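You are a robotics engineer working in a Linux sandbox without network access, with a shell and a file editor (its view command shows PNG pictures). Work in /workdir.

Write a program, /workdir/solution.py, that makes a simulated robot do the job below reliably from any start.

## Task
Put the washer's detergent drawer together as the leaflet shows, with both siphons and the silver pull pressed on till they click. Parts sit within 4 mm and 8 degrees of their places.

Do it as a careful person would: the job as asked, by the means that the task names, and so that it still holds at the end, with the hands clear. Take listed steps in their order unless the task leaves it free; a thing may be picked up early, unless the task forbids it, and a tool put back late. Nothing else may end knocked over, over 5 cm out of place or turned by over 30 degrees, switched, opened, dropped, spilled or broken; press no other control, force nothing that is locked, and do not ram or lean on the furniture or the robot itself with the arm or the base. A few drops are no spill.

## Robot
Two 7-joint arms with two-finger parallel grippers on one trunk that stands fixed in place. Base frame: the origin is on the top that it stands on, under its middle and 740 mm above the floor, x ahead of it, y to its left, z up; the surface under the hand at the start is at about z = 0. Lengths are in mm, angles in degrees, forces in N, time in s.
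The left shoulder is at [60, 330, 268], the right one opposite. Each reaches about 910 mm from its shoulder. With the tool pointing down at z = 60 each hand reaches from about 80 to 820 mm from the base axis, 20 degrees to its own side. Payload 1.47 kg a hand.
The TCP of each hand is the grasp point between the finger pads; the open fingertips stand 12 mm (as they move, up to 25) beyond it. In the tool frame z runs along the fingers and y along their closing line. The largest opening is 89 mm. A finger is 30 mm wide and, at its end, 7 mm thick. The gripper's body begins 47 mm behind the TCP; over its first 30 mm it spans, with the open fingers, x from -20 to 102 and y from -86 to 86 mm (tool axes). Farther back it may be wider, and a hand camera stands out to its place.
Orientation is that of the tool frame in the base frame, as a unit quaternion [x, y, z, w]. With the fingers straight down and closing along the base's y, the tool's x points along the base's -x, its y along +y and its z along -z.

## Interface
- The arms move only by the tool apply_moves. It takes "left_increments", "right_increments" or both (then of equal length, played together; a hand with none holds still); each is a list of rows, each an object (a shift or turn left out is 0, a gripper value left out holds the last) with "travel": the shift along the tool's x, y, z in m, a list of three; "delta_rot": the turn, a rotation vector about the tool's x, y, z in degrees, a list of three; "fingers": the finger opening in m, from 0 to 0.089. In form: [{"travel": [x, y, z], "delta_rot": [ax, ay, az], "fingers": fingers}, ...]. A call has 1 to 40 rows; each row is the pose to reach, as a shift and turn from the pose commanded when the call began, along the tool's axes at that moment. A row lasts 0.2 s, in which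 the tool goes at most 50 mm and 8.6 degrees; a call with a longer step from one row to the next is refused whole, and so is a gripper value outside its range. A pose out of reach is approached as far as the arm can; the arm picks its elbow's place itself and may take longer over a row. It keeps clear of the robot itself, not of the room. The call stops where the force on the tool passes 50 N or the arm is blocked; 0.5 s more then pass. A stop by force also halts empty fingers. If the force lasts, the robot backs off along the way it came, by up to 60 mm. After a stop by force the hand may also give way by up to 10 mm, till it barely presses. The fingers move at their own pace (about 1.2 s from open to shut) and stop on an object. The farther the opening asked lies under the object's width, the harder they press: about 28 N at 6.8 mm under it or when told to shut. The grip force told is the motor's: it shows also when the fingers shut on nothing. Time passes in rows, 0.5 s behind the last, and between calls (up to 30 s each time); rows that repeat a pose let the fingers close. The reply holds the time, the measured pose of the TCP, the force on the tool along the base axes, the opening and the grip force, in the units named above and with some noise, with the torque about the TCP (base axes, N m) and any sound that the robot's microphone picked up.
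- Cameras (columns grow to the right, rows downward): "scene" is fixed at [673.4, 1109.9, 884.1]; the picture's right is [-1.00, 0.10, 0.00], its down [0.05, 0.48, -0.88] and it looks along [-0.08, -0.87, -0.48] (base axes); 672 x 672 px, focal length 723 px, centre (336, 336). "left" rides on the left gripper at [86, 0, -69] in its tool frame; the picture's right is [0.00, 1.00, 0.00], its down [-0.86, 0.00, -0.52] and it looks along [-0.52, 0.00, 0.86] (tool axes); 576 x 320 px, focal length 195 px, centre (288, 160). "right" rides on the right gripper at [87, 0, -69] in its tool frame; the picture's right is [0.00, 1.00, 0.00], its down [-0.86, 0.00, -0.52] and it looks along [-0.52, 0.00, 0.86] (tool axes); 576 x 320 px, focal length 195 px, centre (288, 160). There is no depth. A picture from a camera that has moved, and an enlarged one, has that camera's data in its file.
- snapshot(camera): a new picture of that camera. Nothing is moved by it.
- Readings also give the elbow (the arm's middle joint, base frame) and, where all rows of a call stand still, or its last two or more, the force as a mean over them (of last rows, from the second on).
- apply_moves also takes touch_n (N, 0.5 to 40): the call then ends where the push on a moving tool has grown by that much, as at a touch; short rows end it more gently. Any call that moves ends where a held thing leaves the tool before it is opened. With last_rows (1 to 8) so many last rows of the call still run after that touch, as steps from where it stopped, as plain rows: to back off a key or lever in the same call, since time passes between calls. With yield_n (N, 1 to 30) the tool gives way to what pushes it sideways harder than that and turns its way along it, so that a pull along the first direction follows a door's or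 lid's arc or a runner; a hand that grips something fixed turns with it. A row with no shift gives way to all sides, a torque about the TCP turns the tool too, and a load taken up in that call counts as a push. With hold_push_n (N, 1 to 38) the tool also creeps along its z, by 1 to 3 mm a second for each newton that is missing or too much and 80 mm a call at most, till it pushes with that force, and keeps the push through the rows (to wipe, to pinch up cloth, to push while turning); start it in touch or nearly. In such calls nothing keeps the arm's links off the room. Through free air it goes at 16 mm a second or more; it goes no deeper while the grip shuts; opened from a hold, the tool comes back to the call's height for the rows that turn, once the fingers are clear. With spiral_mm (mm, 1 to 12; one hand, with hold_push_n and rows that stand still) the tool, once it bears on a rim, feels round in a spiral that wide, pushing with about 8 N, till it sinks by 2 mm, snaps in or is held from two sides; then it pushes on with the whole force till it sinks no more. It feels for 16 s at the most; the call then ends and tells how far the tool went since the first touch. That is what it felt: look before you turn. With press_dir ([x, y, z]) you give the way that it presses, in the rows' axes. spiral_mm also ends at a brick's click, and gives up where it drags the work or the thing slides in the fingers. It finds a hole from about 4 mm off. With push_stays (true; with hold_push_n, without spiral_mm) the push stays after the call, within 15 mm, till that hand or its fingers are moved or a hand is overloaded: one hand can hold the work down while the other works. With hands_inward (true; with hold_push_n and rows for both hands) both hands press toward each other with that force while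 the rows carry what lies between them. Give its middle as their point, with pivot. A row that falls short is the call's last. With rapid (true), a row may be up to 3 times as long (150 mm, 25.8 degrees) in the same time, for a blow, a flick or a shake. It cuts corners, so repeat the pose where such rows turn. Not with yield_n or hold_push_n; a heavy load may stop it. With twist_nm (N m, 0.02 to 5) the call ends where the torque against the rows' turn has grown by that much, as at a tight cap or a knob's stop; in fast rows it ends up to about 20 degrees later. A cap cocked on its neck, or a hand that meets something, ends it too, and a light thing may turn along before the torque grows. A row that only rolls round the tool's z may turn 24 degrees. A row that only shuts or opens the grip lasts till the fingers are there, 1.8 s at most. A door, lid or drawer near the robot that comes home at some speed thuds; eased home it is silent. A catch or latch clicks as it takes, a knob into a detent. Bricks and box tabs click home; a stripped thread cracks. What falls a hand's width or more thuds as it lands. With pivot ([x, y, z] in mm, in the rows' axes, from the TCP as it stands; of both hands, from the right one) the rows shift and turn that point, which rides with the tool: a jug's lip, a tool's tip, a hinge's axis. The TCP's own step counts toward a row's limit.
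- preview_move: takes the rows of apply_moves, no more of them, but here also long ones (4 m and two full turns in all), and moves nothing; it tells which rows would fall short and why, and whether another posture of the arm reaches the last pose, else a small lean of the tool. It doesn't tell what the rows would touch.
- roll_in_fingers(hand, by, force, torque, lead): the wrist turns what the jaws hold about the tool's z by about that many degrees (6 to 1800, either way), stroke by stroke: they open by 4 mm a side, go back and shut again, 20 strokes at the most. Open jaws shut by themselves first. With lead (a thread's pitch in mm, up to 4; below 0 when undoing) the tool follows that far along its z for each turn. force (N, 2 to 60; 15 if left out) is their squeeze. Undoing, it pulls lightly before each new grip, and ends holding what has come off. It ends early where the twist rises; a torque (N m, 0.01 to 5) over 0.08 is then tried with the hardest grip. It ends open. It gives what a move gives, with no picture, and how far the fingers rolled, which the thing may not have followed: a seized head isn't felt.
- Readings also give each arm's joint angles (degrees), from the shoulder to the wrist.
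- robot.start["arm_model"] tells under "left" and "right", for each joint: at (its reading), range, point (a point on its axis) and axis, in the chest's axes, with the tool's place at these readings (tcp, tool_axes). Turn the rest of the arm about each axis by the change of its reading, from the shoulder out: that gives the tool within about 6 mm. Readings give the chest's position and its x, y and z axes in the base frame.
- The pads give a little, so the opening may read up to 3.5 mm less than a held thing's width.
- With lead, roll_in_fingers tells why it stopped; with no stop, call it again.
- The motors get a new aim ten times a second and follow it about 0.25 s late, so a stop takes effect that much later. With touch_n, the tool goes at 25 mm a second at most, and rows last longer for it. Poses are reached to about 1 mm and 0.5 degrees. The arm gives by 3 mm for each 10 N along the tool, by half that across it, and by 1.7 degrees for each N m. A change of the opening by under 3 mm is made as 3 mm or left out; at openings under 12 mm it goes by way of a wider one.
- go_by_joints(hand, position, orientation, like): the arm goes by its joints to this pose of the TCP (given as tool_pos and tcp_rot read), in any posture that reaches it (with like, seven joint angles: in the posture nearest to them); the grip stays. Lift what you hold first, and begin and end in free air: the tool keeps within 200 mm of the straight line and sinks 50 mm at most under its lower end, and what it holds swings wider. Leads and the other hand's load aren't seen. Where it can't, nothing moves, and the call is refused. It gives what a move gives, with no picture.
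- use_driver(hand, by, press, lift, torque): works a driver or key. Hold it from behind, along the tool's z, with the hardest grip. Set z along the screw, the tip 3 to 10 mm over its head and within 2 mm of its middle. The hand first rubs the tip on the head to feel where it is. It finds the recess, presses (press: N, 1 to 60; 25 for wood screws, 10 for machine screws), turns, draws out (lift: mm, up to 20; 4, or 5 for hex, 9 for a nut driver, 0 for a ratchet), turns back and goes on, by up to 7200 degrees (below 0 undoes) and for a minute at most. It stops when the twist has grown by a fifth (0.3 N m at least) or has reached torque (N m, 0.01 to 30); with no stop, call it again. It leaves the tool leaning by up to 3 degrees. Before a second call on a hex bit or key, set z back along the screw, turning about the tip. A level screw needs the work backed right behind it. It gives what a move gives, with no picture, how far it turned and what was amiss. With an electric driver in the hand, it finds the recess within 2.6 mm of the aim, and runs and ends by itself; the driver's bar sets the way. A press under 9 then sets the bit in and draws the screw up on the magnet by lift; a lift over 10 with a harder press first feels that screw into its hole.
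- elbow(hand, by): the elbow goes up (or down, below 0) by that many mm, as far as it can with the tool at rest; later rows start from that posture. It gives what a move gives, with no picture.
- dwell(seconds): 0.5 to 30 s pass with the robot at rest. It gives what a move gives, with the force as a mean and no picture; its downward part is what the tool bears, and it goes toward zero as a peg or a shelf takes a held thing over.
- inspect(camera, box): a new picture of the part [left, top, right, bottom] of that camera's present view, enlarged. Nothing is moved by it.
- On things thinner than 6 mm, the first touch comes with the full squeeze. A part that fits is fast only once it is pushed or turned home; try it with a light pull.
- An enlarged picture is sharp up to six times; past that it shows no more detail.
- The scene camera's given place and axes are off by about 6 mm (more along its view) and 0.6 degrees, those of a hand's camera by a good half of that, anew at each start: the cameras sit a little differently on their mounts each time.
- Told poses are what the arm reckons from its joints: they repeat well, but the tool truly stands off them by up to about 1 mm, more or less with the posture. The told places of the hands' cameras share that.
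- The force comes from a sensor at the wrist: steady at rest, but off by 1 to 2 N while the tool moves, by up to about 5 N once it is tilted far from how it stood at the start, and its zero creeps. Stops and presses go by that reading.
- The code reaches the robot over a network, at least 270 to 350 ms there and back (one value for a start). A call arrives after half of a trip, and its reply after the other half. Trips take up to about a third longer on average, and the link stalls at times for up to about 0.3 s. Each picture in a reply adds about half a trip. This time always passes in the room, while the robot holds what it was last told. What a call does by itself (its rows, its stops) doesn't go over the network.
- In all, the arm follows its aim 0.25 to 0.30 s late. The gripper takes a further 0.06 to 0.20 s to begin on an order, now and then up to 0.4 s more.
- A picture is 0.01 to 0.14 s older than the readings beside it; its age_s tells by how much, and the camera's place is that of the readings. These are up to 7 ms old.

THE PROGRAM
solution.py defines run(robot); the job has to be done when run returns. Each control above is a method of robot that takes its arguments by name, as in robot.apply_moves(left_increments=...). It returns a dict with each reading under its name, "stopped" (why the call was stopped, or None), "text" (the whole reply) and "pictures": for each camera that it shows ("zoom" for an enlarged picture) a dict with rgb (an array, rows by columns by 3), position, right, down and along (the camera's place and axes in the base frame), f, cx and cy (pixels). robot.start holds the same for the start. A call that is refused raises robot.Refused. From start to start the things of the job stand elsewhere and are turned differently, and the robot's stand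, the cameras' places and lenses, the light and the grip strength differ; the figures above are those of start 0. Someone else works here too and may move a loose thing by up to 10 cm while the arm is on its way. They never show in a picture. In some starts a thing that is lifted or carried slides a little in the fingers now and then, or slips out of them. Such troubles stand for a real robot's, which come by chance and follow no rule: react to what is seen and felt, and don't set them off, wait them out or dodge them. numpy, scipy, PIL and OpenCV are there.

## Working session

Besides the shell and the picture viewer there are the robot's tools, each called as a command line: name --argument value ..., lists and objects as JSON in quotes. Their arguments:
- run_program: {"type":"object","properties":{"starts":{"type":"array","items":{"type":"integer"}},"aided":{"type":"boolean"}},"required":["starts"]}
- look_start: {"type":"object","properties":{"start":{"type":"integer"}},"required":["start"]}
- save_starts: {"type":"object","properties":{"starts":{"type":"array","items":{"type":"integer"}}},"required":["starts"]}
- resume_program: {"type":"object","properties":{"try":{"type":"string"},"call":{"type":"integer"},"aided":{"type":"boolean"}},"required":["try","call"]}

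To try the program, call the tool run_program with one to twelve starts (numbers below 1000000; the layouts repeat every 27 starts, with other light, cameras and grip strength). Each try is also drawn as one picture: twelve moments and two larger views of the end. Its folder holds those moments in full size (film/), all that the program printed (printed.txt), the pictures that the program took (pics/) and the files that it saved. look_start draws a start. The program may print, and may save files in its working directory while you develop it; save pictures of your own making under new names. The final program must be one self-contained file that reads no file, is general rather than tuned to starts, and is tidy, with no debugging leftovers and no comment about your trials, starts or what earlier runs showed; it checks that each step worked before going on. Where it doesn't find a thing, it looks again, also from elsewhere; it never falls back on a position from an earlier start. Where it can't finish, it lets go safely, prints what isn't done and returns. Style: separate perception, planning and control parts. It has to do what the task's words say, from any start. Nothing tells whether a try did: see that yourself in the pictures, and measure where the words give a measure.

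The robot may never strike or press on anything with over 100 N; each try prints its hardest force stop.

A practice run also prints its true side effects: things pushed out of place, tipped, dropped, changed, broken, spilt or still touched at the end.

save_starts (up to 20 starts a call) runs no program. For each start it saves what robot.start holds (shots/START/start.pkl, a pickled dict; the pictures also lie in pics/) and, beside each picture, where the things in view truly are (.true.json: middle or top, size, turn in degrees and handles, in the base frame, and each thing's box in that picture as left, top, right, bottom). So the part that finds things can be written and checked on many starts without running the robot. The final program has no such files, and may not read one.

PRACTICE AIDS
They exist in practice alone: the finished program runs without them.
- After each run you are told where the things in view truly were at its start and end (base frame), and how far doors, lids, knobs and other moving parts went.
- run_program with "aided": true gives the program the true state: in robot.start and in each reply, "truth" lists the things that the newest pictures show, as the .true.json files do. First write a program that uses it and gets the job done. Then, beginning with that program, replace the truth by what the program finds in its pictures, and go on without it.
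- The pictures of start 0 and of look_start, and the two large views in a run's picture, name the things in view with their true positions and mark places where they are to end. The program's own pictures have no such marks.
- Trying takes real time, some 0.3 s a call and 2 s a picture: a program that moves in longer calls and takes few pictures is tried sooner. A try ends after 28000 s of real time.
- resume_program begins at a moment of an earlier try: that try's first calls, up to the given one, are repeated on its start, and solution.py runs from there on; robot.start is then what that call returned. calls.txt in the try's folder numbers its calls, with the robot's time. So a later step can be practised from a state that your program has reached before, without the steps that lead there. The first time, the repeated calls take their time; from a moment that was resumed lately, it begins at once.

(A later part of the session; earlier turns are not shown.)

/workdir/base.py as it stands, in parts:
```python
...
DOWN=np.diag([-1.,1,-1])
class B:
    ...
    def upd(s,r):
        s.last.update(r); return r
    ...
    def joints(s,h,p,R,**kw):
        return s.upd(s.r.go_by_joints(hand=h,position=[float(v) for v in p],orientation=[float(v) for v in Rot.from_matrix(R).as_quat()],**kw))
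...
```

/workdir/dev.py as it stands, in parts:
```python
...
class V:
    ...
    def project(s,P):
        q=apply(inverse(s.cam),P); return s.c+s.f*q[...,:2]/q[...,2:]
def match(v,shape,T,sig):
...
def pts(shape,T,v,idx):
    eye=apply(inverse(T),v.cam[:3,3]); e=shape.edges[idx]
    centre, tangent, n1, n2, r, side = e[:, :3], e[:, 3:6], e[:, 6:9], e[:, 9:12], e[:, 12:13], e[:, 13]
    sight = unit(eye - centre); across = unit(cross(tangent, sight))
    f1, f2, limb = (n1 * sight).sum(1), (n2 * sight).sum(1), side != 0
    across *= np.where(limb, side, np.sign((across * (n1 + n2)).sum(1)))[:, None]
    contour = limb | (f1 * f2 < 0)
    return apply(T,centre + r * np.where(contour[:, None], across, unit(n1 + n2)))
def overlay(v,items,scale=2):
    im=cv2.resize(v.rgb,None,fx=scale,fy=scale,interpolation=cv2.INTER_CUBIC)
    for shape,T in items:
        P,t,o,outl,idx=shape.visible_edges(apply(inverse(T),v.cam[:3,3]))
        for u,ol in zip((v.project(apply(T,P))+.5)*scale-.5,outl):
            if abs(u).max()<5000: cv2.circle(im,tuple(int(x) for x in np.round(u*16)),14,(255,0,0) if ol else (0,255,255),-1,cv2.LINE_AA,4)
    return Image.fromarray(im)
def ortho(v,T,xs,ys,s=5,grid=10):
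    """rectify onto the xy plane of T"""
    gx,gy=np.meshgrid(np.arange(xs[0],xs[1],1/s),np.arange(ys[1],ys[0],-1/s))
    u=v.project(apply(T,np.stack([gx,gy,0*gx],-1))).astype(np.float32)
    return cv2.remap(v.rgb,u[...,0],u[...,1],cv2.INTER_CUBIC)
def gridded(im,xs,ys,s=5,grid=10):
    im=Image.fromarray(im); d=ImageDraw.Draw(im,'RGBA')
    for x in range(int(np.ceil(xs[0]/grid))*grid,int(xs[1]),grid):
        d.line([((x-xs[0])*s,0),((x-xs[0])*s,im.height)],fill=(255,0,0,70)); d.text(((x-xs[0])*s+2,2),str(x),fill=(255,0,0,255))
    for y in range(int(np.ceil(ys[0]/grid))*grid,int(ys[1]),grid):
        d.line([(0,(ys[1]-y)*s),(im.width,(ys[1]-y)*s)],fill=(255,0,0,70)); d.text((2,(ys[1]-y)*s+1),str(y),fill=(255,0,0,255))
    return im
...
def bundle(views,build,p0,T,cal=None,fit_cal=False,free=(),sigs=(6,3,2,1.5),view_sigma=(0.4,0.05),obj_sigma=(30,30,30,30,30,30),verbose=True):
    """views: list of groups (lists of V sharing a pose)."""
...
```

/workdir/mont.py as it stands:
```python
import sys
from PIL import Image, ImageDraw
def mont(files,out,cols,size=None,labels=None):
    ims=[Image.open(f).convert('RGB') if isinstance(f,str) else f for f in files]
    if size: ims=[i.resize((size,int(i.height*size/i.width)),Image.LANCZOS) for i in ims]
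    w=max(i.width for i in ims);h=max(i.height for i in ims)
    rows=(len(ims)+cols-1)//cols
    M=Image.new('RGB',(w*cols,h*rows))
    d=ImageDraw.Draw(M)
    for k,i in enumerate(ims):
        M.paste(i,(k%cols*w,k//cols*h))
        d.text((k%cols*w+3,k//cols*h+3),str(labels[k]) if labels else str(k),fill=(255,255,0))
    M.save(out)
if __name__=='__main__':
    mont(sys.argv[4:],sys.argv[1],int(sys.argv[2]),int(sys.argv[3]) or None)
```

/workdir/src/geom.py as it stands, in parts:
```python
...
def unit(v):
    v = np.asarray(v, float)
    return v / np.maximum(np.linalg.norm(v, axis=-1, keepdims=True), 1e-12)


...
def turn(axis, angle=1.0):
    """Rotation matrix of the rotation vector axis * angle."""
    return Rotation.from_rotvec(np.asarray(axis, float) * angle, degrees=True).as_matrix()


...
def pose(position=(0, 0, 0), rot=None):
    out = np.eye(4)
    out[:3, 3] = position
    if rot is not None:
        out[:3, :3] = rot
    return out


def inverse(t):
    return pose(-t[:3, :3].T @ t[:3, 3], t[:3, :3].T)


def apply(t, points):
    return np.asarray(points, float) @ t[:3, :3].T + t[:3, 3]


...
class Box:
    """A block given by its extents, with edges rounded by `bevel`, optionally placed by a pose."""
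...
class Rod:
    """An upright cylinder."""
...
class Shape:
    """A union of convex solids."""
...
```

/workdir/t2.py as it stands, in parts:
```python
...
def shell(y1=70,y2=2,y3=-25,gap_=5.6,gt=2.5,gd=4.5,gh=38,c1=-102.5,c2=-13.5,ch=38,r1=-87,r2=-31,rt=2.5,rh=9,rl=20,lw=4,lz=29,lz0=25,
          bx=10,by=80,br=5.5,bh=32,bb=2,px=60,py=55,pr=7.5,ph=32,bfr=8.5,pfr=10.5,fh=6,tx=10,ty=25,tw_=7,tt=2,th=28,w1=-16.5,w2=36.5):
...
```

View /workdir/pics/m.png

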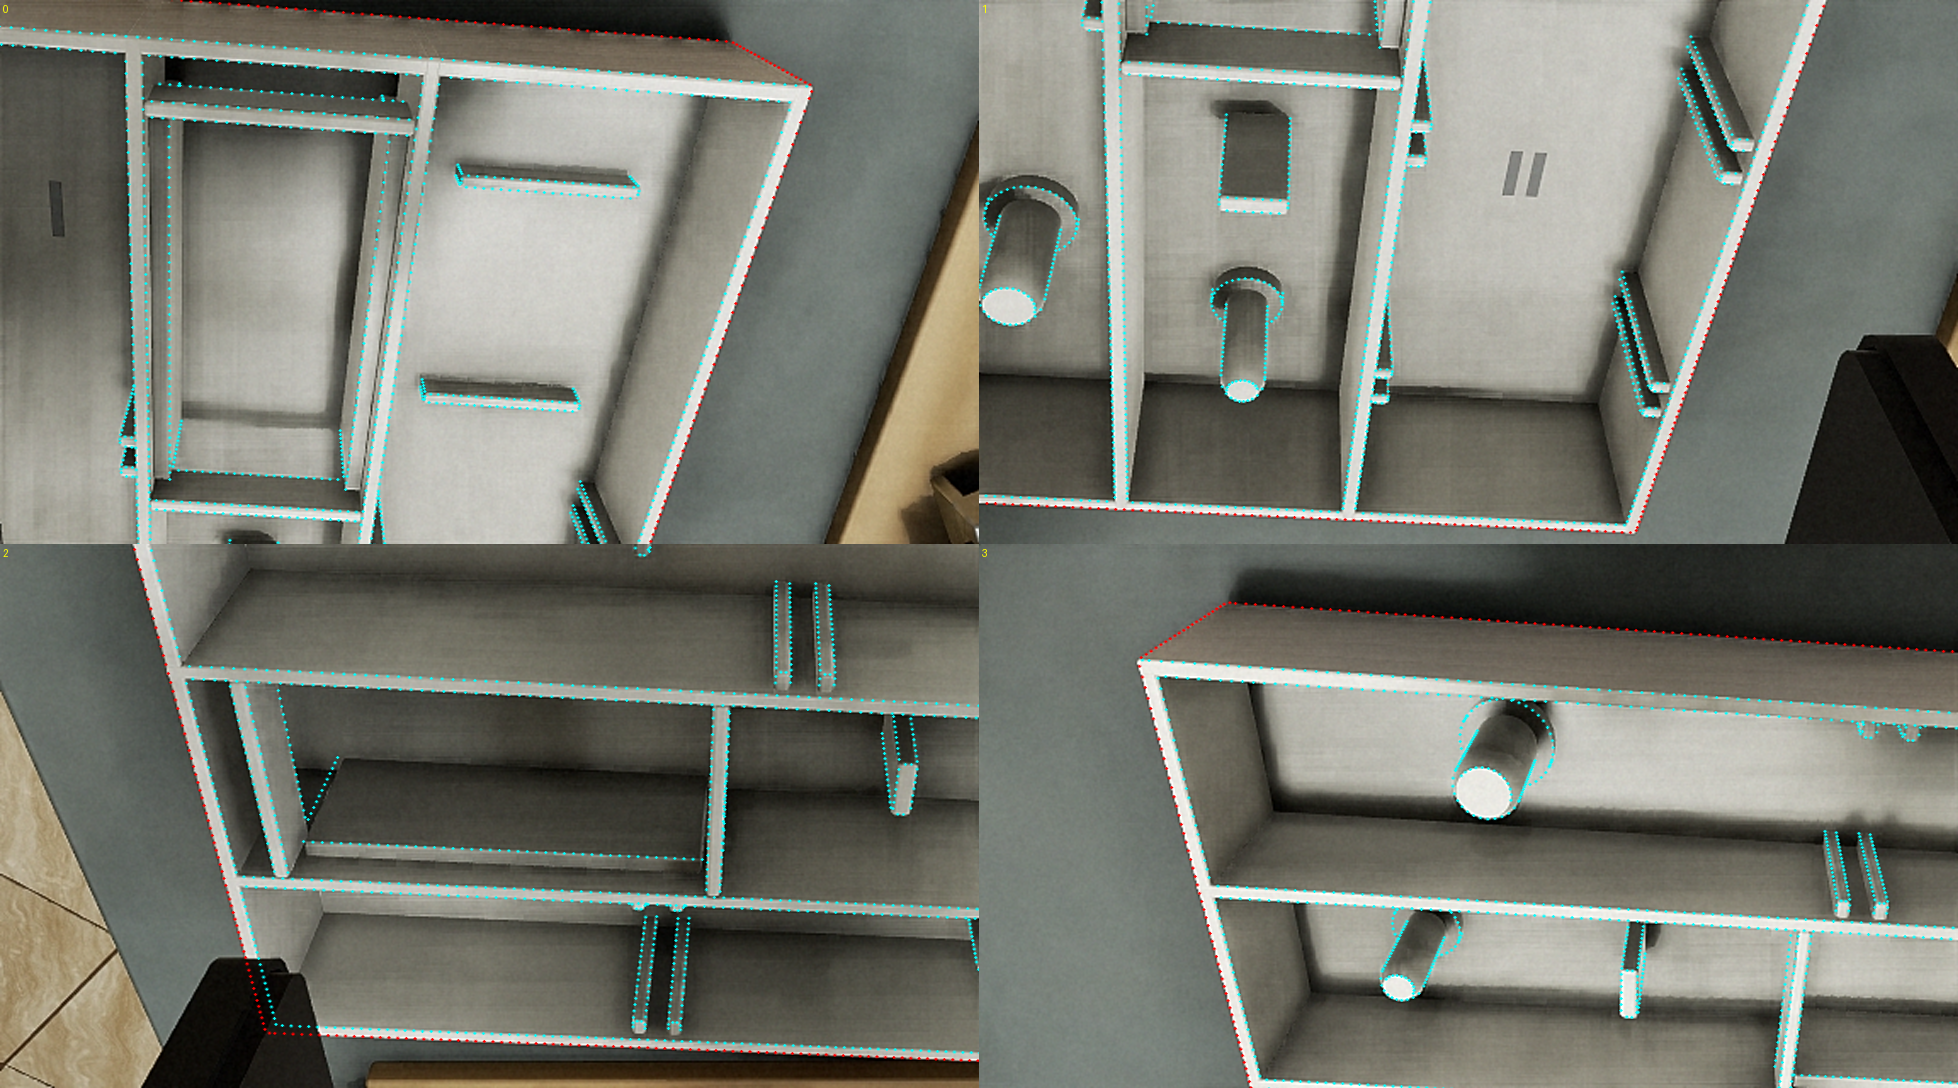

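```bash
cd /workdir
cat > t3.py <<'E'
exec(open('dev.py').read())
from t2 import shell
_,cal,_,p=pickle.load(open('cal8b.pkl','rb'))
sh=shell(**p)
C={}
for s,T in ((1,pose((542,7,0),turn(Z,86))),(2,pose((547,29,0),turn(Z,109)))):
  for h in ('left','right'):
    ks=range(9) if h=='left' else (0,1,2,7,8)
    G=[[V(f'runs/009_start{s}/shell{h}_{k}.pkl')] for k in ks]
    _,T2,cal,dv=bundle(G,lambda:sh,{},T,None,fit_cal=True,sigs=(8,6,4,3,2,1.5),obj_sigma=(1,1,.5,.1,.1,1))
    C[s,h]=cal
pickle.dump(C,open('cal9.pkl','wb'))
cal=pickle.load(open('cal8b.pkl','rb'))[1]
# gripper
log=dict(pickle.load(open('runs/010_start1/log.pkl','rb')))
ims=[]
for n,far in (('g90_89',0),('g90_60',0),('g90_30',0),('g90_0',0),('g0_0',0),('g0_89',1),('g90_89',1),('g270_0',1)):
    r=log[n]; Tt=pose(r['right_tool_pos'],Rotation.from_quat(r['right_tcp_rot']).as_matrix())
    v=V(f'runs/010_start1/{n}{"_far" if far else ""}.pkl',cal)
    eye=apply(inverse(Tt),v.cam[:3,3]); print(n,r['right_width'],eye)
    side=n.startswith('g0_')
    A=pose((0,0,0),np.c_[X,Z,-Y]) if side else pose((0,0,0),np.c_[Y,Z,X])
    xs,ys,s=((-120,120),(-240,30),1.875) if far else ((-75,75),(-80,35),3) if side else ((-10,90),(-80,35),4.5)
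    ims.append(gridded(ortho(v,Tt@A,xs,ys,s),xs,ys,s,20 if far else 10))
mont(ims,'pics/m.png',4)
E
time python3 t3.py
```

```text
med res 0.18470563216769184 T [540.77   6.77  -0.07] [-0.01  0.07 86.31] cal [-1.83 -4.27 -4.2   0.26  0.19 -0.21] dv rms [0.11 0.13 0.11 0.01 0.01 0.01]

med res 0.21533514934110687 T [542.25   6.35  -0.13] [ 0.04 -0.06 86.18] cal [-2.   -2.17  3.87  0.19 -0.    0.02] dv rms [0.08 0.17 0.07 0.01 0.01 0.02]

med res 0.18155610014634535 T [546.37  28.85  -0.21] [ -0.06   0.07 108.92] cal [ 0.15 -0.43 -5.76 -0.23 -0.19  0.2 ] dv rms [0.09 0.15 0.08 0.01 0.01 0.01]

med res 0.24869673553616134 T [547.63  28.72  -0.34] [  0.01  -0.05 108.87] cal [-2.14  1.88  0.5   0.1  -0.05  0.34] dv rms [0.12 0.25 0.15 0.03 0.01 0.02]

g90_89 88.8 [333.5   -3.49 -34.75]
g90_60 60.0 [333.2   -2.8  -35.21]
g90_30 30.0 [333.39  -3.4  -34.01]
g90_0 0.0 [332.88  -3.9  -38.42]
g0_0 0.0 [  3.2  332.8  -34.65]
g0_89 88.8 [  3.   332.8  -35.45]
g90_89 88.8 [333.5   -3.49 -34.75]
g270_0 0.0 [-333.81    3.15  -35.13]
real	0m10.831s
user	0m19.881s
sys	0m0.123s
```

View /workdir/pics/m.png

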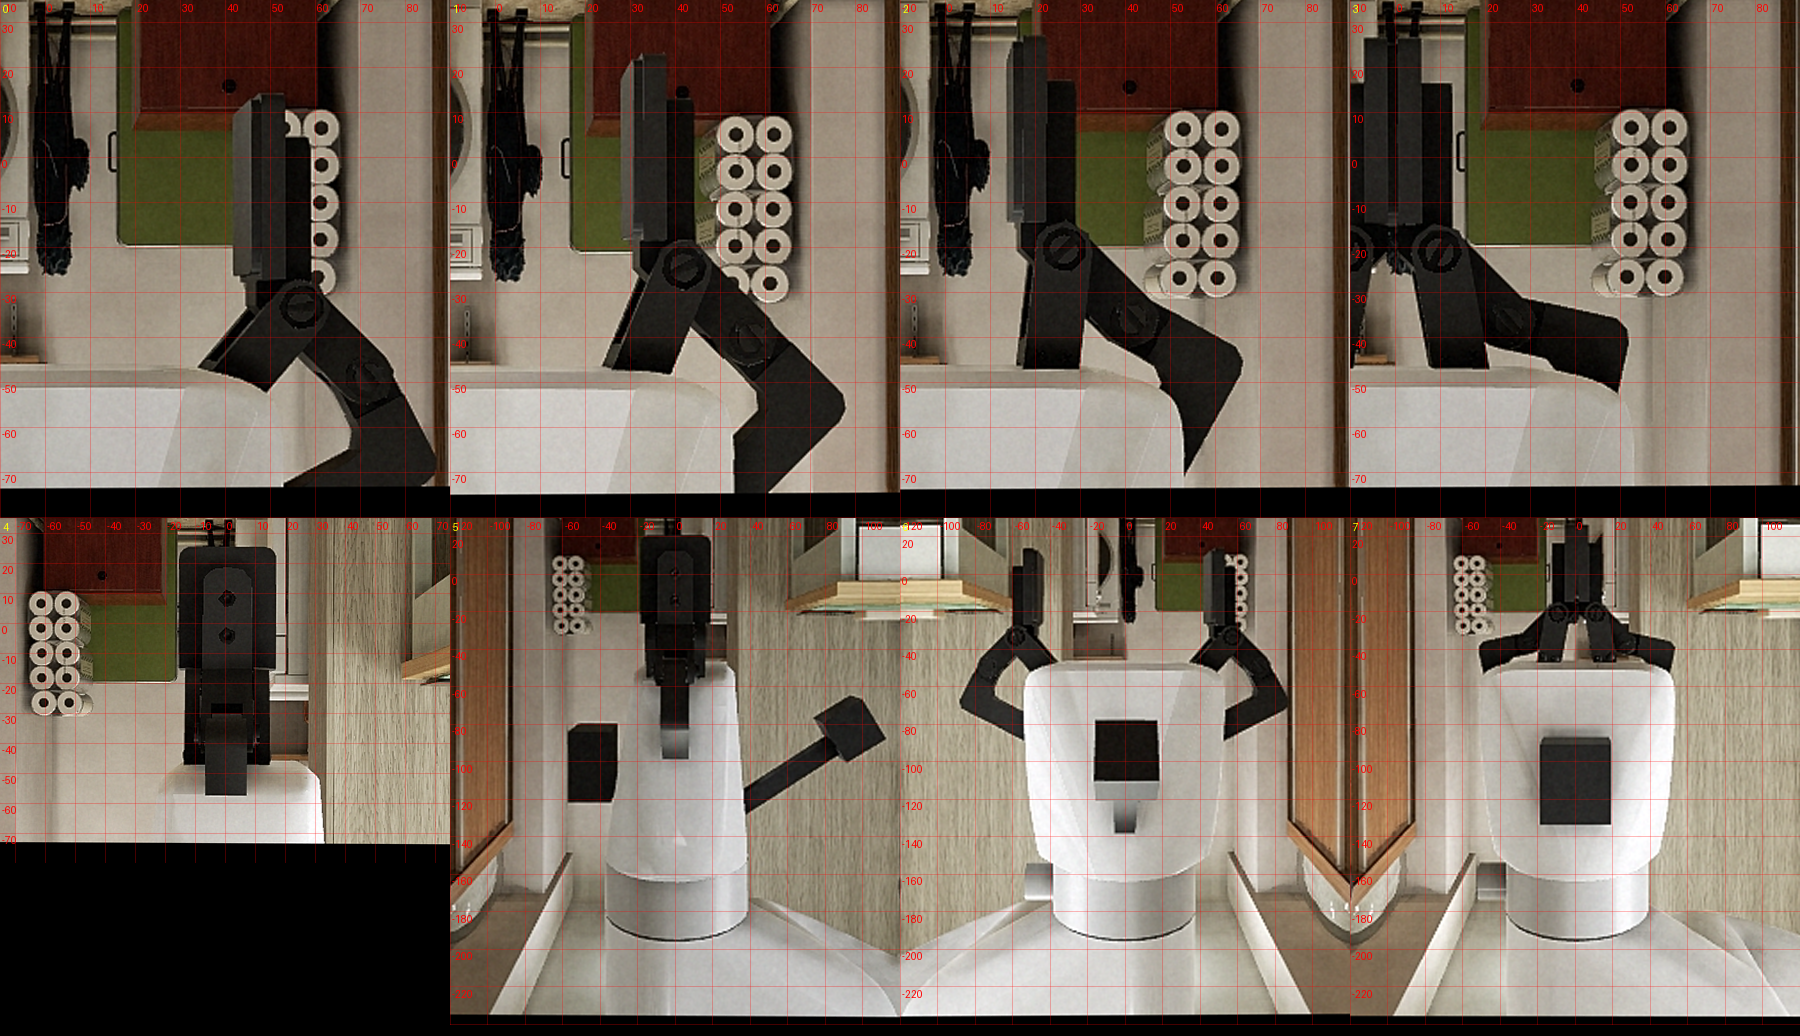

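```bash
cd /workdir
cat > t4.py <<'E'
exec(open('dev.py').read())
import inspect
C=pickle.load(open('cal9.pkl','rb'))
def siphon(r=8.5,R=10.5,h=38,H=48,b=1.5): return Shape([Rod(0,0,r,(0,h),.2),Rod(0,0,R,(h,H),b)],1.5)
def siphon2(r=10.5,R=12.5,h=38,H=48,b=1.5): return siphon(r,R,h,H,b)
def catch(a=11,c=6,A=13,B=8,h=36,H=48,b=1.5,sa=7.6,sb=2.6): return Shape([Box((-a,a),(sb,c),(0,h),.3),Box((-a,a),(-sb,-c),(0,h),.3),Box((sa,a),(-sb,sb),(0,h),.3),Box((-sa,-a),(-sb,sb),(0,h),.3),Box((-A,A),(-B,B),(h,H),b)],1.5)
def flap(a=21,t=2,H=53,b=.8): return Shape([Box((-a,a),(-t,t),(0,H),b)],1.5)
def flap2(a=31,t=2,H=53,b=.8): return flap(a,t,H,b)
def cup(a=30.5,c=25,H=48,t=3,b=1.4): return Shape([Box((-a,a),(c-t,c),(0,H),b),Box((-a,a),(-c,-c+t),(0,H),b),Box((a-t,a),(-c+t,c-t),(0,H),b),Box((-a,-a+t),(-c+t,c-t),(0,H),b),Box((-a+t,a-t),(-c+t,c-t),(0,3))],1.5)
def cover(a=24.5,c=42.5,t=3,ha=3,hc=15,H=22,b=1): return Shape([Box((-a,a),(-c,c),(0,t),.3),Box((-ha,ha),(-hc,hc),(t,H),b)],1.5)
def panel(a=95,t=14,H=70,n=50,nz=58,b=1.5,h0=55,h1=80,hz=45,hz0=20,hy=22,hy0=18,hb=40):
    S=[Box((-a,a),(-t,0),(0,nz),b),Box((-a,-n),(-t,0),(nz,H),b),Box((n,a),(-t,0),(nz,H),b)]
    for s in (-1,1): S+=[Box((s*h0,s*h1),(0,hy-14),(hb,hz),.5),Box((s*h0,s*h1),(hy0-14,hy-14),(hz0,hb),.5)]
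    return Shape(S,2)
def pull(a=49,c=11,H=22,g=7.5,gz=10,la=41,ly=21,lz0=17,lz1=22,b=1):
    return Shape([Box((-a,a),(-c,c),(gz,H),b),Box((-a,a),(g,c),(0,gz),.3),Box((-a,a),(-g,-c),(0,gz),.3),Box((-la,la),(-c,-ly),(lz0,lz1),b)],2)
def T_of(c,yaw,mid,R=np.eye(3)): R=turn(Z,yaw)@R; return pose(np.array(c)-R@np.array(mid),R)
def init(build,s,name,h,c,cands,mid):
    ks=range(9) if h=='left' else (0,1,2,7,8)
    G=[[V(f'runs/009_start{s}/{name}_{k}.pkl',C[s,h])] for k in ks]
    sh=build(); best=[]
    for R in cands:
        T=T_of(c,0,mid,R); sc=np.mean(np.concatenate([(lambda m:m[3]*np.exp(-(((g[0].project(pts(sh,T,g[0],m[0]))-m[1])*m[2]).sum(1)/6)**2) if len(m[0]) else np.zeros(0))(match(g[0],sh,T,6)) for g in G]))
        best.append((sc,T))
    T=max(best,key=lambda x:x[0])[1]
    p0={k:v.default for k,v in inspect.signature(build).parameters.items()}
    _,T,_,_=bundle(G,build,p0,T,C[s,h],sigs=(12,8,5),verbose=0,view_sigma=(.2,.02))
    p,T,_,_=bundle(G,build,p0,T,C[s,h],sigs=(8,6,4,3,2),free=list(p0),view_sigma=(.2,.02))
    return [overlay(g[0],[(build(**p),T)],1) for g in G]
if __name__=='__main__':
    lying=lambda t:[turn(Z,a)@turn(X,t)@turn(Z,b) for a in range(0,360,6) for b in (0,)]
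    ims=[]
    which=sys.argv[1:]
    if 'a' in which:
        print('blue'); ims+=init(siphon,1,'bluesiphon','left',(670.5,273,14),lying(75),(0,0,24))[3:4]
        print('pink'); ims+=init(siphon2,1,'pinksiphon','left',(561,166,20),lying(87),(0,0,24))[5:6]
        print('catch'); ims+=init(catch,2,'releasecatch','left',(698,355,7),lying(87),(0,0,24))[2:9:6]
        print('orange'); ims+=init(flap,1,'orangeflap','left',(614,195,34.5),[turn(Z,90)],(0,0,26.5))[6:7]
        print('teal'); ims+=init(flap2,1,'tealflap','right',(604,-199,34.5),[turn(Z,92)],(0,0,26.5))[1:2]
        print('sieve'); ims+=init(flap2,1,'darksieve','right',(607,-299,34.5),[turn(Z,92)],(0,0,26.5))[1:2]
        print('cup'); ims+=init(cup,1,'gelcup','left',(480,216,32),[turn(Z,0)],(0,0,24))[2:3]
        print('cover'); ims+=init(cover,1,'slottedcover','left',(454,295,27),[turn(Z,90)],(0,0,11))[6:7]
    if 'b' in which:
        print('panel'); ims+=init(panel,1,'drawerfrontpanel','right',(432,-255,43),[turn(Z,92)],(0,-3,35))[1:3]
        print('panel'); ims+=init(panel,2,'drawerfrontpanel','right',(530,-221,43),[turn(Z,91)],(0,-3,35))[1:5]
        print('pull'); ims+=init(pull,1,'silverdrawerpull','right',(507,-195,19),[turn(Z,-147),turn(Z,33)],(0,-5,11))[1:4:2]
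        print('pull'); ims+=init(pull,2,'silverdrawerpull','right',(676,-265,16),[turn(Z,-95+a)@turn(X,-90) for a in (0,180)],(0,-5,11))[:4]
    mont(ims,'pics/m.png',3)
E
export OMP_NUM_THREADS=1 OPENBLAS_NUM_THREADS=1; time python3 t4.py a
```

```text
blue
med res 0.2102925270177159 T [692.93 265.84   8.02] [ 50.44 -68.92 -90.41] cal [-1.83 -4.27 -4.2   0.26  0.19 -0.21] dv rms [0.11 0.05 0.02 0.   0.01 0.  ]
r=8.77(0.04) R=10.49(0.07) h=38.06(0.14) H=47.15(0.15) b=0.19(0.31)
pink
med res 0.1831282888792268 T [582.5  178.3   18.04] [ 78.15 -44.25 -48.02] cal [-1.83 -4.27 -4.2   0.26  0.19 -0.21] dv rms [0.09 0.06 0.03 0.   0.   0.  ]
r=10.77(0.04) R=12.58(0.07) h=37.74(0.13) H=47.99(0.12) b=1.41(0.36)
catch
med res 0.2538657448239009 T [676.07 349.96   5.31] [60.23 76.2  80.55] cal [ 0.15 -0.43 -5.76 -0.23 -0.19  0.2 ] dv rms [0.1  0.11 0.05 0.01 0.01 0.  ]
a=10.47(0.03) c=5.83(0.09) A=12.87(0.08) B=7.60(0.17) h=35.93(0.12) H=47.92(0.12) b=1.14(0.32) sa=7.55(0.21) sb=2.84(0.15)
orange
med res 0.6219476301069765 T [614.76 195.01  11.68] [-0.53 -0.58 89.92] cal [-1.83 -4.27 -4.2   0.26  0.19 -0.21] dv rms [0.11 0.05 0.03 0.   0.01 0.  ]
a=20.94(0.10) t=1.53(0.08) H=48.73(0.29) b=-0.65(0.35)
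teal
med res 0.4362998874713647 T [ 604.76 -200.32    8.3 ] [-0.21 -0.02 91.54] cal [-2.   -2.17  3.87  0.19 -0.    0.02] dv rms [0.11 0.15 0.03 0.01 0.01 0.  ]
a=30.97(0.12) t=1.88(0.11) H=51.93(0.35) b=-0.05(0.44)
sieve
med res 0.6510473396355544 T [ 607.65 -300.39    8.06] [-0.41 -0.29 91.52] cal [-2.   -2.17  3.87  0.19 -0.    0.02] dv rms [0.11 0.17 0.03 0.01 0.01 0.  ]
a=31.06(0.12) t=1.77(0.11) H=52.45(0.35) b=0.18(0.47)
cup
med res 0.4448879730014741 T [480.12 216.12   8.66] [0.06 0.08 0.12] cal [-1.83 -4.27 -4.2   0.26  0.19 -0.21] dv rms [0.11 0.07 0.03 0.   0.01 0.  ]
a=30.49(0.05) c=25.03(0.05) H=47.42(0.20) t=3.00(0.08) b=1.13(0.19)
cover
med res 0.23980813714873983 T [454.07 295.18  16.17] [ 0.22  0.05 90.02] cal [-1.83 -4.27 -4.2   0.26  0.19 -0.21] dv rms [0.11 0.08 0.03 0.   0.01 0.  ]
a=24.25(0.03) c=42.51(0.05) t=3.64(0.11) ha=3.07(0.13) hc=15.71(0.13) H=21.34(0.19) b=0.96(0.50)
real	0m16.032s
user	0m15.710s
sys	0m0.096s
```

View /workdir/pics/m.png

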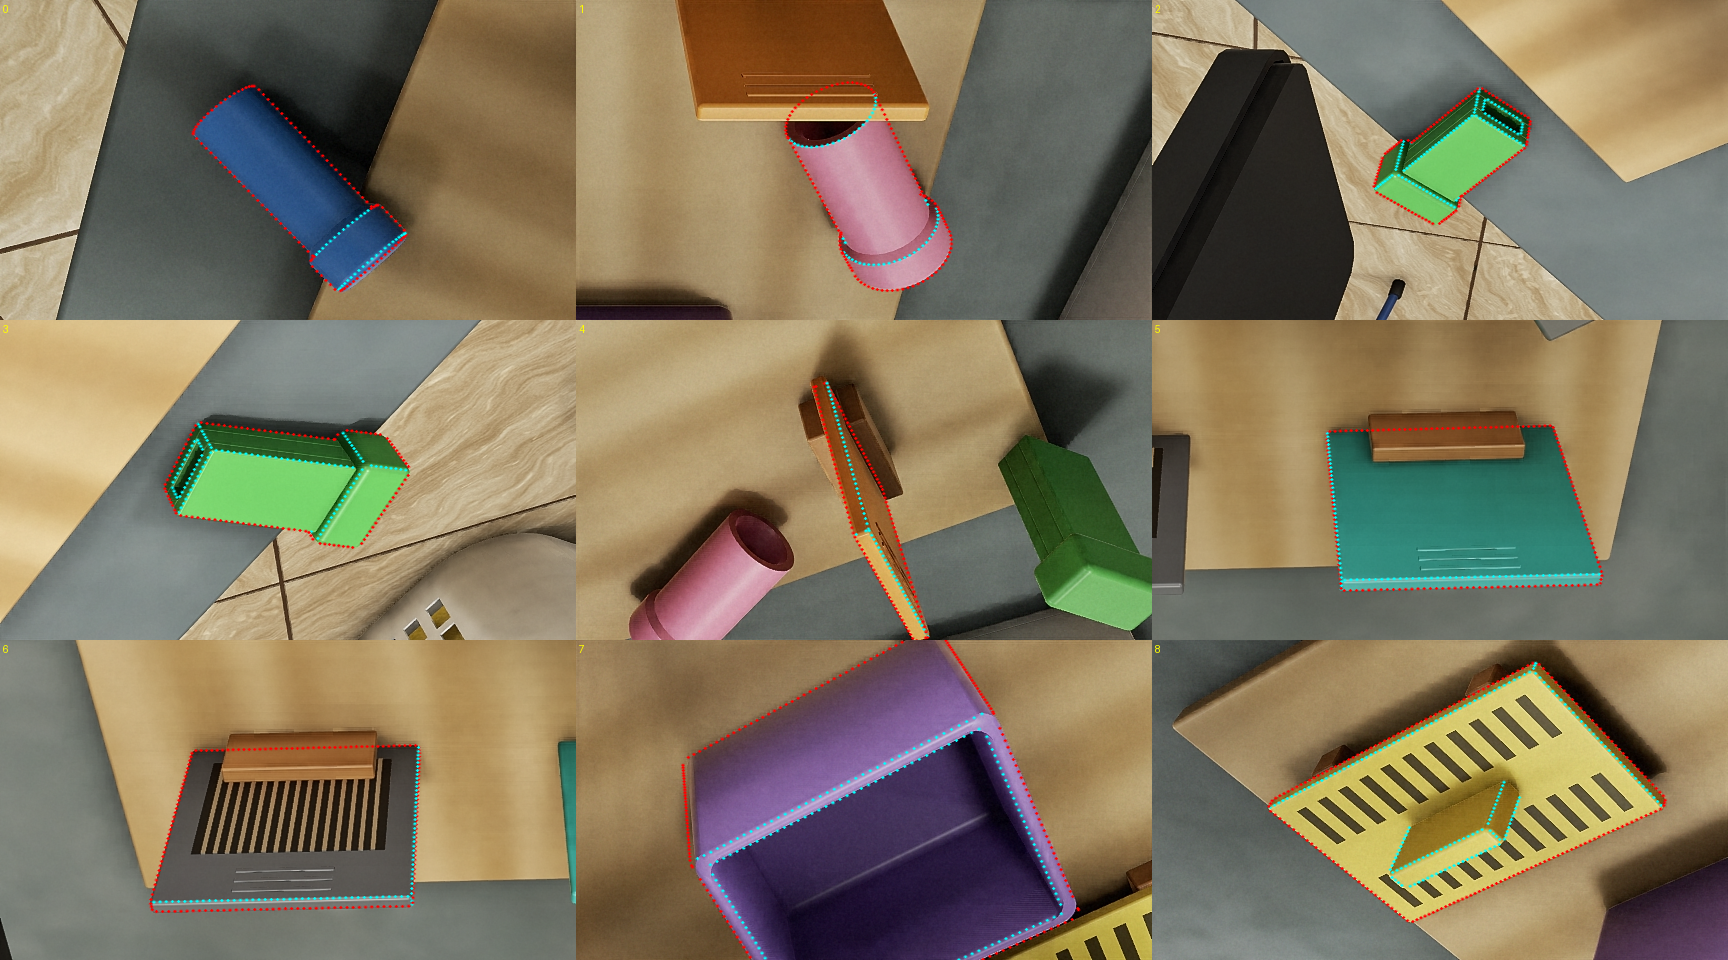

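```bash
cd /workdir
export OMP_NUM_THREADS=1 OPENBLAS_NUM_THREADS=1; time python3 t4.py b
```

```text
panel
med res 0.19200520919919997 T [ 428.8  -255.21    8.04] [-0.04  0.08 91.65] cal [-2.   -2.17  3.87  0.19 -0.    0.02] dv rms [0.09 0.1  0.09 0.   0.01 0.  ]
a=94.78(0.20) t=13.96(0.18) H=69.36(0.52) n=50.13(0.21) nz=57.38(0.50) b=0.40(0.41) h0=56.38(0.58) h1=81.21(0.42) hz=44.82(0.81) hz0=20.47(1.37) hy=21.78(0.19) hy0=15.74(0.72) hb=40.20(1.95)
panel
med res 0.20980264568898918 T [ 527.36 -221.89    7.81] [-0.18 -0.05 91.38] cal [-2.14  1.88  0.5   0.1  -0.05  0.34] dv rms [0.09 0.19 0.03 0.01 0.   0.  ]
a=94.87(0.19) t=14.15(0.22) H=69.18(0.40) n=50.29(0.22) nz=57.12(0.40) b=0.55(0.46) h0=61.09(0.22) h1=81.29(0.24) hz=44.89(0.53) hz0=20.59(0.69) hy=21.71(0.19) hy0=18.32(0.37) hb=39.66(1.18)
pull
med res 0.4865078022774686 T [ 509.72 -200.03    7.08] [   1.16   -1.41 -146.69] cal [-2.   -2.17  3.87  0.19 -0.    0.02] dv rms [0.1  0.05 0.03 0.   0.   0.  ]
a=48.92(0.12) c=10.69(0.09) H=22.75(0.59) g=7.70(0.25) gz=10.29(0.75) la=39.27(0.17) ly=20.18(0.11) lz0=15.79(0.73) lz1=22.60(0.54) b=1.10(0.34)
pull
med res 0.6590234118741888 T [ 665.71 -264.48   12.33] [-67.6   73.6  -72.72] cal [-2.14  1.88  0.5   0.1  -0.05  0.34] dv rms [0.08 0.16 0.08 0.01 0.01 0.  ]
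a=48.90(0.11) c=9.17(0.12) H=21.58(0.38) g=8.32(0.12) gz=9.03(0.53) la=39.74(0.18) ly=19.43(0.25) lz0=16.74(0.24) lz1=21.04(0.26) b=0.92(0.59)
real	0m15.233s
user	0m15.033s
sys	0m0.082s
```

View /workdir/pics/m.png

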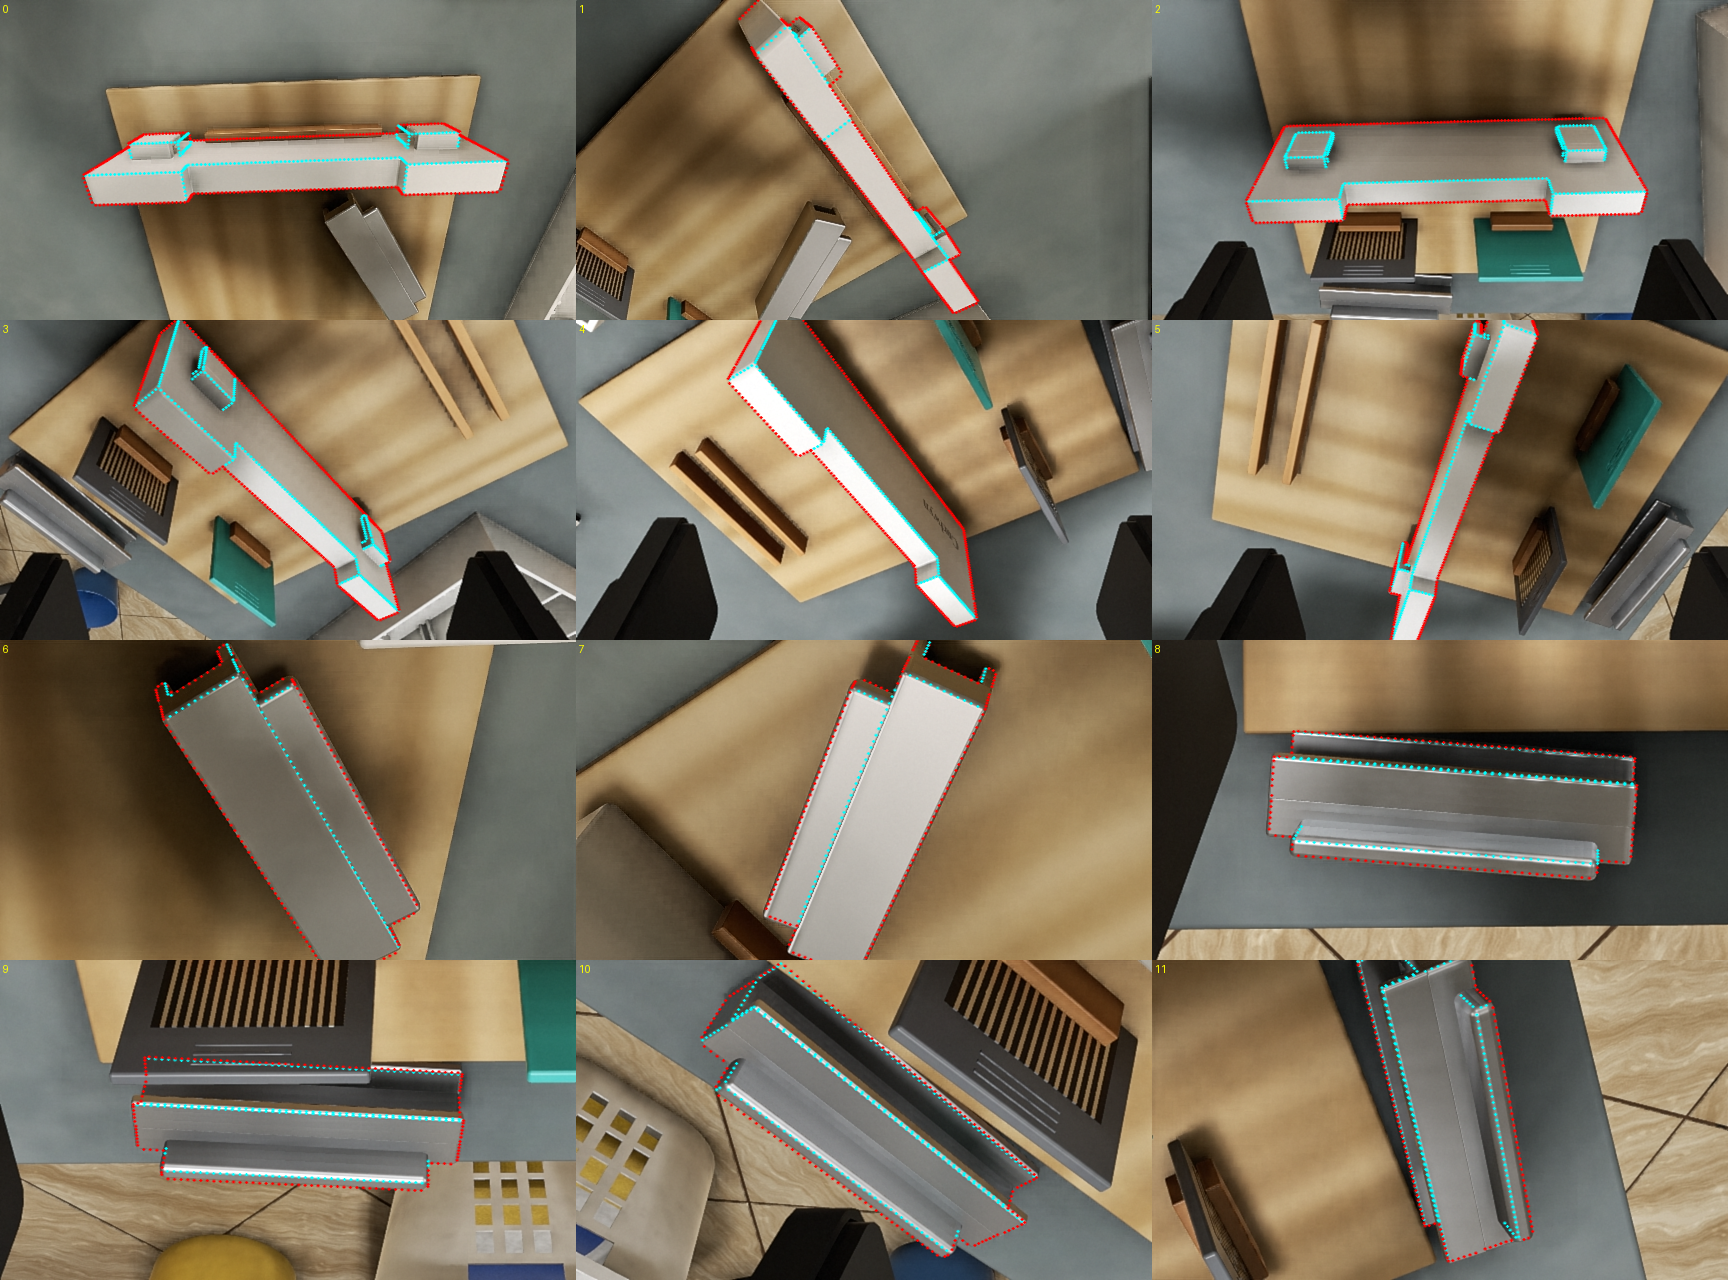

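```bash
cd /workdir
cat > src/kin.py <<'E'


def _spin(axis, angles):
    """Rotation matrices about the y (1) or z (2) axis for an array of angles in radians."""
    i, j = (axis + 1) % 3, (axis + 2) % 3
    out = np.zeros(np.shape(angles) + (3, 3))
    out[..., axis, axis] = 1
    out[..., i, i] = out[..., j, j] = np.cos(angles)
    out[..., j, i] = np.sin(angles)
    out[..., i, j] = -out[..., j, i]
    return out


class Arm:
    """Kinematics of one arm, whose joints turn about z, y, z, y, z, y, z when it stands straight up."""

    def __init__(self, model, chest):
        points, axes = np.array(model["point"] + [model["tcp"]]), unit(model["axis"])
        tool = np.array(model["tool_axes"]).T
        for j, reading in enumerate(model["at"]):
            undo = turn(axes[j], -reading)
            points[j + 1:] = (points[j + 1:] - points[j]) @ undo.T + points[j]
            axes[j + 1:], tool = axes[j + 1:] @ undo.T, undo @ tool
        self.signs, self.tool = np.round(axes.sum(axis=1)), np.round(tool)
        self.shoulder = points[0] + chest
        self.upper, self.fore, self.hand = points[3] - points[0], points[4] - points[3], points[7] - points[4]
        self.limits = np.array(model["range"]).T

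    def forward(self, postures):
        """Tool poses and the centres of the balls that wrap the links, for an array of postures."""
        q = np.radians(postures) * self.signs
        r3 = _spin(2, q[..., 0]) @ _spin(1, q[..., 1]) @ _spin(2, q[..., 2])
        r4 = r3 @ _spin(1, q[..., 3])
        r6 = r4 @ _spin(2, q[..., 4]) @ _spin(1, q[..., 5])
        elbow = self.shoulder + r3 @ self.upper
        wrist = elbow + r4 @ self.fore
        tools = np.tile(np.eye(4), q.shape[:-1] + (1, 1))
        tools[..., :3, :3], tools[..., :3, 3] = r6 @ _spin(2, q[..., 6]) @ self.tool, wrist + r6 @ self.hand
        balls = [self.shoulder + (elbow - self.shoulder) * s for s in (0.3, 0.65, 1)]
        balls += [wrist - r4[..., 2] * back for back in (280, 210, 140, 70, 0)]
        balls += [tools[..., :3, 3] - tools[..., :3, 2] * back for back in (260, 205, 140, 85)]
        return tools, np.stack(balls, axis=-2)

    BALL_RADII = np.array([80, 80, 85, 65, 62, 60, 60, 68, 60, 52, 58, 58])

    def inverse(self, tool, spare=6.0):
        """All postures (sampled over the last joint) that reach a tool pose and keep `spare` off the joints' ends."""
        q7 = np.radians(np.arange(-174, 175, 3.0))
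        r6 = tool[:3, :3] @ self.tool.T @ _spin(2, -q7)
        wrist = tool[:3, 3] - self.shoulder - r6 @ self.hand
        a, b = np.linalg.norm(self.upper), np.linalg.norm(self.fore)
        found = []
        with np.errstate(invalid="ignore"):
            bend = np.arccos(((wrist ** 2).sum(1) - a * a - b * b) / (2 * a * b))
            q4 = bend + np.arctan2(*self.upper[::2]) - np.arctan2(*self.fore[::2])
            w4 = _spin(1, -q4) @ self.upper + self.fore
            w6 = np.einsum("nji,nj->ni", r6, wrist)
            for branch, flip in itertools.product((-1, 1), repeat=2):
                q6 = branch * np.arccos(w4[:, 2] / np.hypot(w6[:, 0], w6[:, 2])) - np.arctan2(w6[:, 0], w6[:, 2])
                u = np.einsum("nij,nj->ni", _spin(1, q6), w6)
                q5 = np.arctan2(0, w4[:, 0]) - np.arctan2(u[:, 1], u[:, 0])
                r3 = r6 @ _spin(1, -q6) @ _spin(2, -q5) @ _spin(1, -q4)
                q1 = np.arctan2(flip * r3[:, 1, 2], flip * r3[:, 0, 2])
                q3 = np.arctan2(flip * r3[:, 2, 1], -flip * r3[:, 2, 0])
                found.append(np.c_[q1, flip * np.arccos(r3[:, 2, 2]), q3, q4, q5, q6, q7])
            q = (np.degrees(np.vstack(found)) * self.signs + 180) % 360 - 180
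            return q[((q > self.limits[0] + spare) & (q < self.limits[1] - spare)).all(axis=1)]
E
cat > t5.py <<'E'
exec(open('dev.py').read()); exec(open('src/kin.py').read())
import time
for s in (0,20,26):
  d=pickle.load(open(f'shots/{s}/start.pkl','rb'))
  for h in ('left','right'):
    a=Arm(d['arm_model'][h],np.array(d['chest position'])); q=np.array(d[h+'_joint angles'])
    T,b=a.forward(q); t=time.time(); Q=a.inverse(T); t=time.time()-t
    TT,_=a.forward(Q)
    print(T[:3,3],d[h+'_tool_pos'],len(Q),np.abs(TT-T).max(),Q[np.abs(Q-q).sum(1).argmin()],q,t)
E
python3 t5.py; cat base.py > solution.py; cat >> solution.py <<'E'
def run(robot):
    b=B(robot); h='left'
    np.set_printoptions(precision=2,suppress=True)
    def rel(t,rv=(0,0,0),n=1,hold=0,**kw):
        p0,R0=b.pose(h); t0=b.last['time']
        rows=[dict(travel=list(np.array(t,float)*k/n/1000),delta_rot=list(np.array(rv,float)*k/n)) for k in range(1,n+1)]
        r=b.upd(robot.apply_moves(left_increments=rows+rows[-1:]*hold,**kw))
        p,R=b.pose(h)
        r2=b.upd(robot.dwell(seconds=0.6)); p2,R2=b.pose(h)
        print(t,rv,'->',R0.T@(p-p0),'then',R0.T@(p2-p0),Rot.from_matrix(R0.T@R2).as_rotvec(degrees=True),r2[h+'_wrist_force'])
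    r=b.joints(h,[560,100,150],DOWN); print(b.pose(h)[0])
    for k in range(3): rel((0,0,0))
    for t in ((.3,0,0),(.3,0,0),(.3,0,0),(-.3,0,0),(-.3,0,0),(-.3,0,0),(0,.5,0),(0,-.5,0),(0,1,0),(0,-1,0),(0,0,1),(0,0,-1)): rel(t)
    rel((0,0,0),(0,0,.3)); rel((0,0,0),(0,0,-.3));rel((0,0,0),(0,.3,0)); rel((0,0,0),(0,-.3,0))
    rel((0,0,20),n=2);rel((0,0,10),n=10,touch_n=3);rel((0,0,10),n=10,touch_n=3);rel((0,0,-40),n=2)
E
```

```text
[400.05 233.26 339.88] [400.1, 233.0, 339.7] 125 0.01777014003718591 [  39.92  -25.92  -18.69  121.95   -8.09   82.82 -156.  ] [  36.   -25.4  -15.7  122.    -6.7   82.6 -157.4] 0.0007665157318115234
[ 357.24 -161.82  341.66] [357.0, -161.7, 341.7] 126 0.06102733609003508 [  55.02  -28.49  -19.28  123.36   -9.15   83.91 -141.  ] [  58.5  -29.1  -21.8  123.3  -10.5   84.2 -139.6] 0.0005686283111572266
[462.96   1.03 347.57] [463.0, 1.0, 347.6] 68 0.022294869493421743 [  41.03    8.68   -2.01   86.8     0.29   84.6  -141.  ] [  35.2    8.7    4.5   86.8   -0.7   84.6 -140.3] 0.0012729167938232422
[ 549.73 -330.53  216.27] [549.8, -330.7, 216.0] 90 0.0591630259693261 [ 104.54  -30.42  -92.65  111.99  -32.63   69.75 -156.  ] [ 104.5  -31.3  -92.2  111.9  -33.5   70.2 -155.4] 0.0005664825439453125
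[396.97 238.52 302.28] [397.0, 238.5, 302.3] 138 0.033521211744044876 [  39.53  -27.1   -19.62  128.85   -9.04   77.12 -156.  ] [  36.1  -26.6  -16.9  128.9   -7.7   76.9 -157.3] 0.0006296634674072266
[ 366.88 -586.32  303.1 ] [366.9, -586.4, 302.8] 98 0.04227481053999327 [-49.77 -15.5    8.67 120.4    2.39  75.   138.  ] [-49.8 -15.5   8.7 120.4   2.4  75.  138. ] 0.0007317066192626953
```

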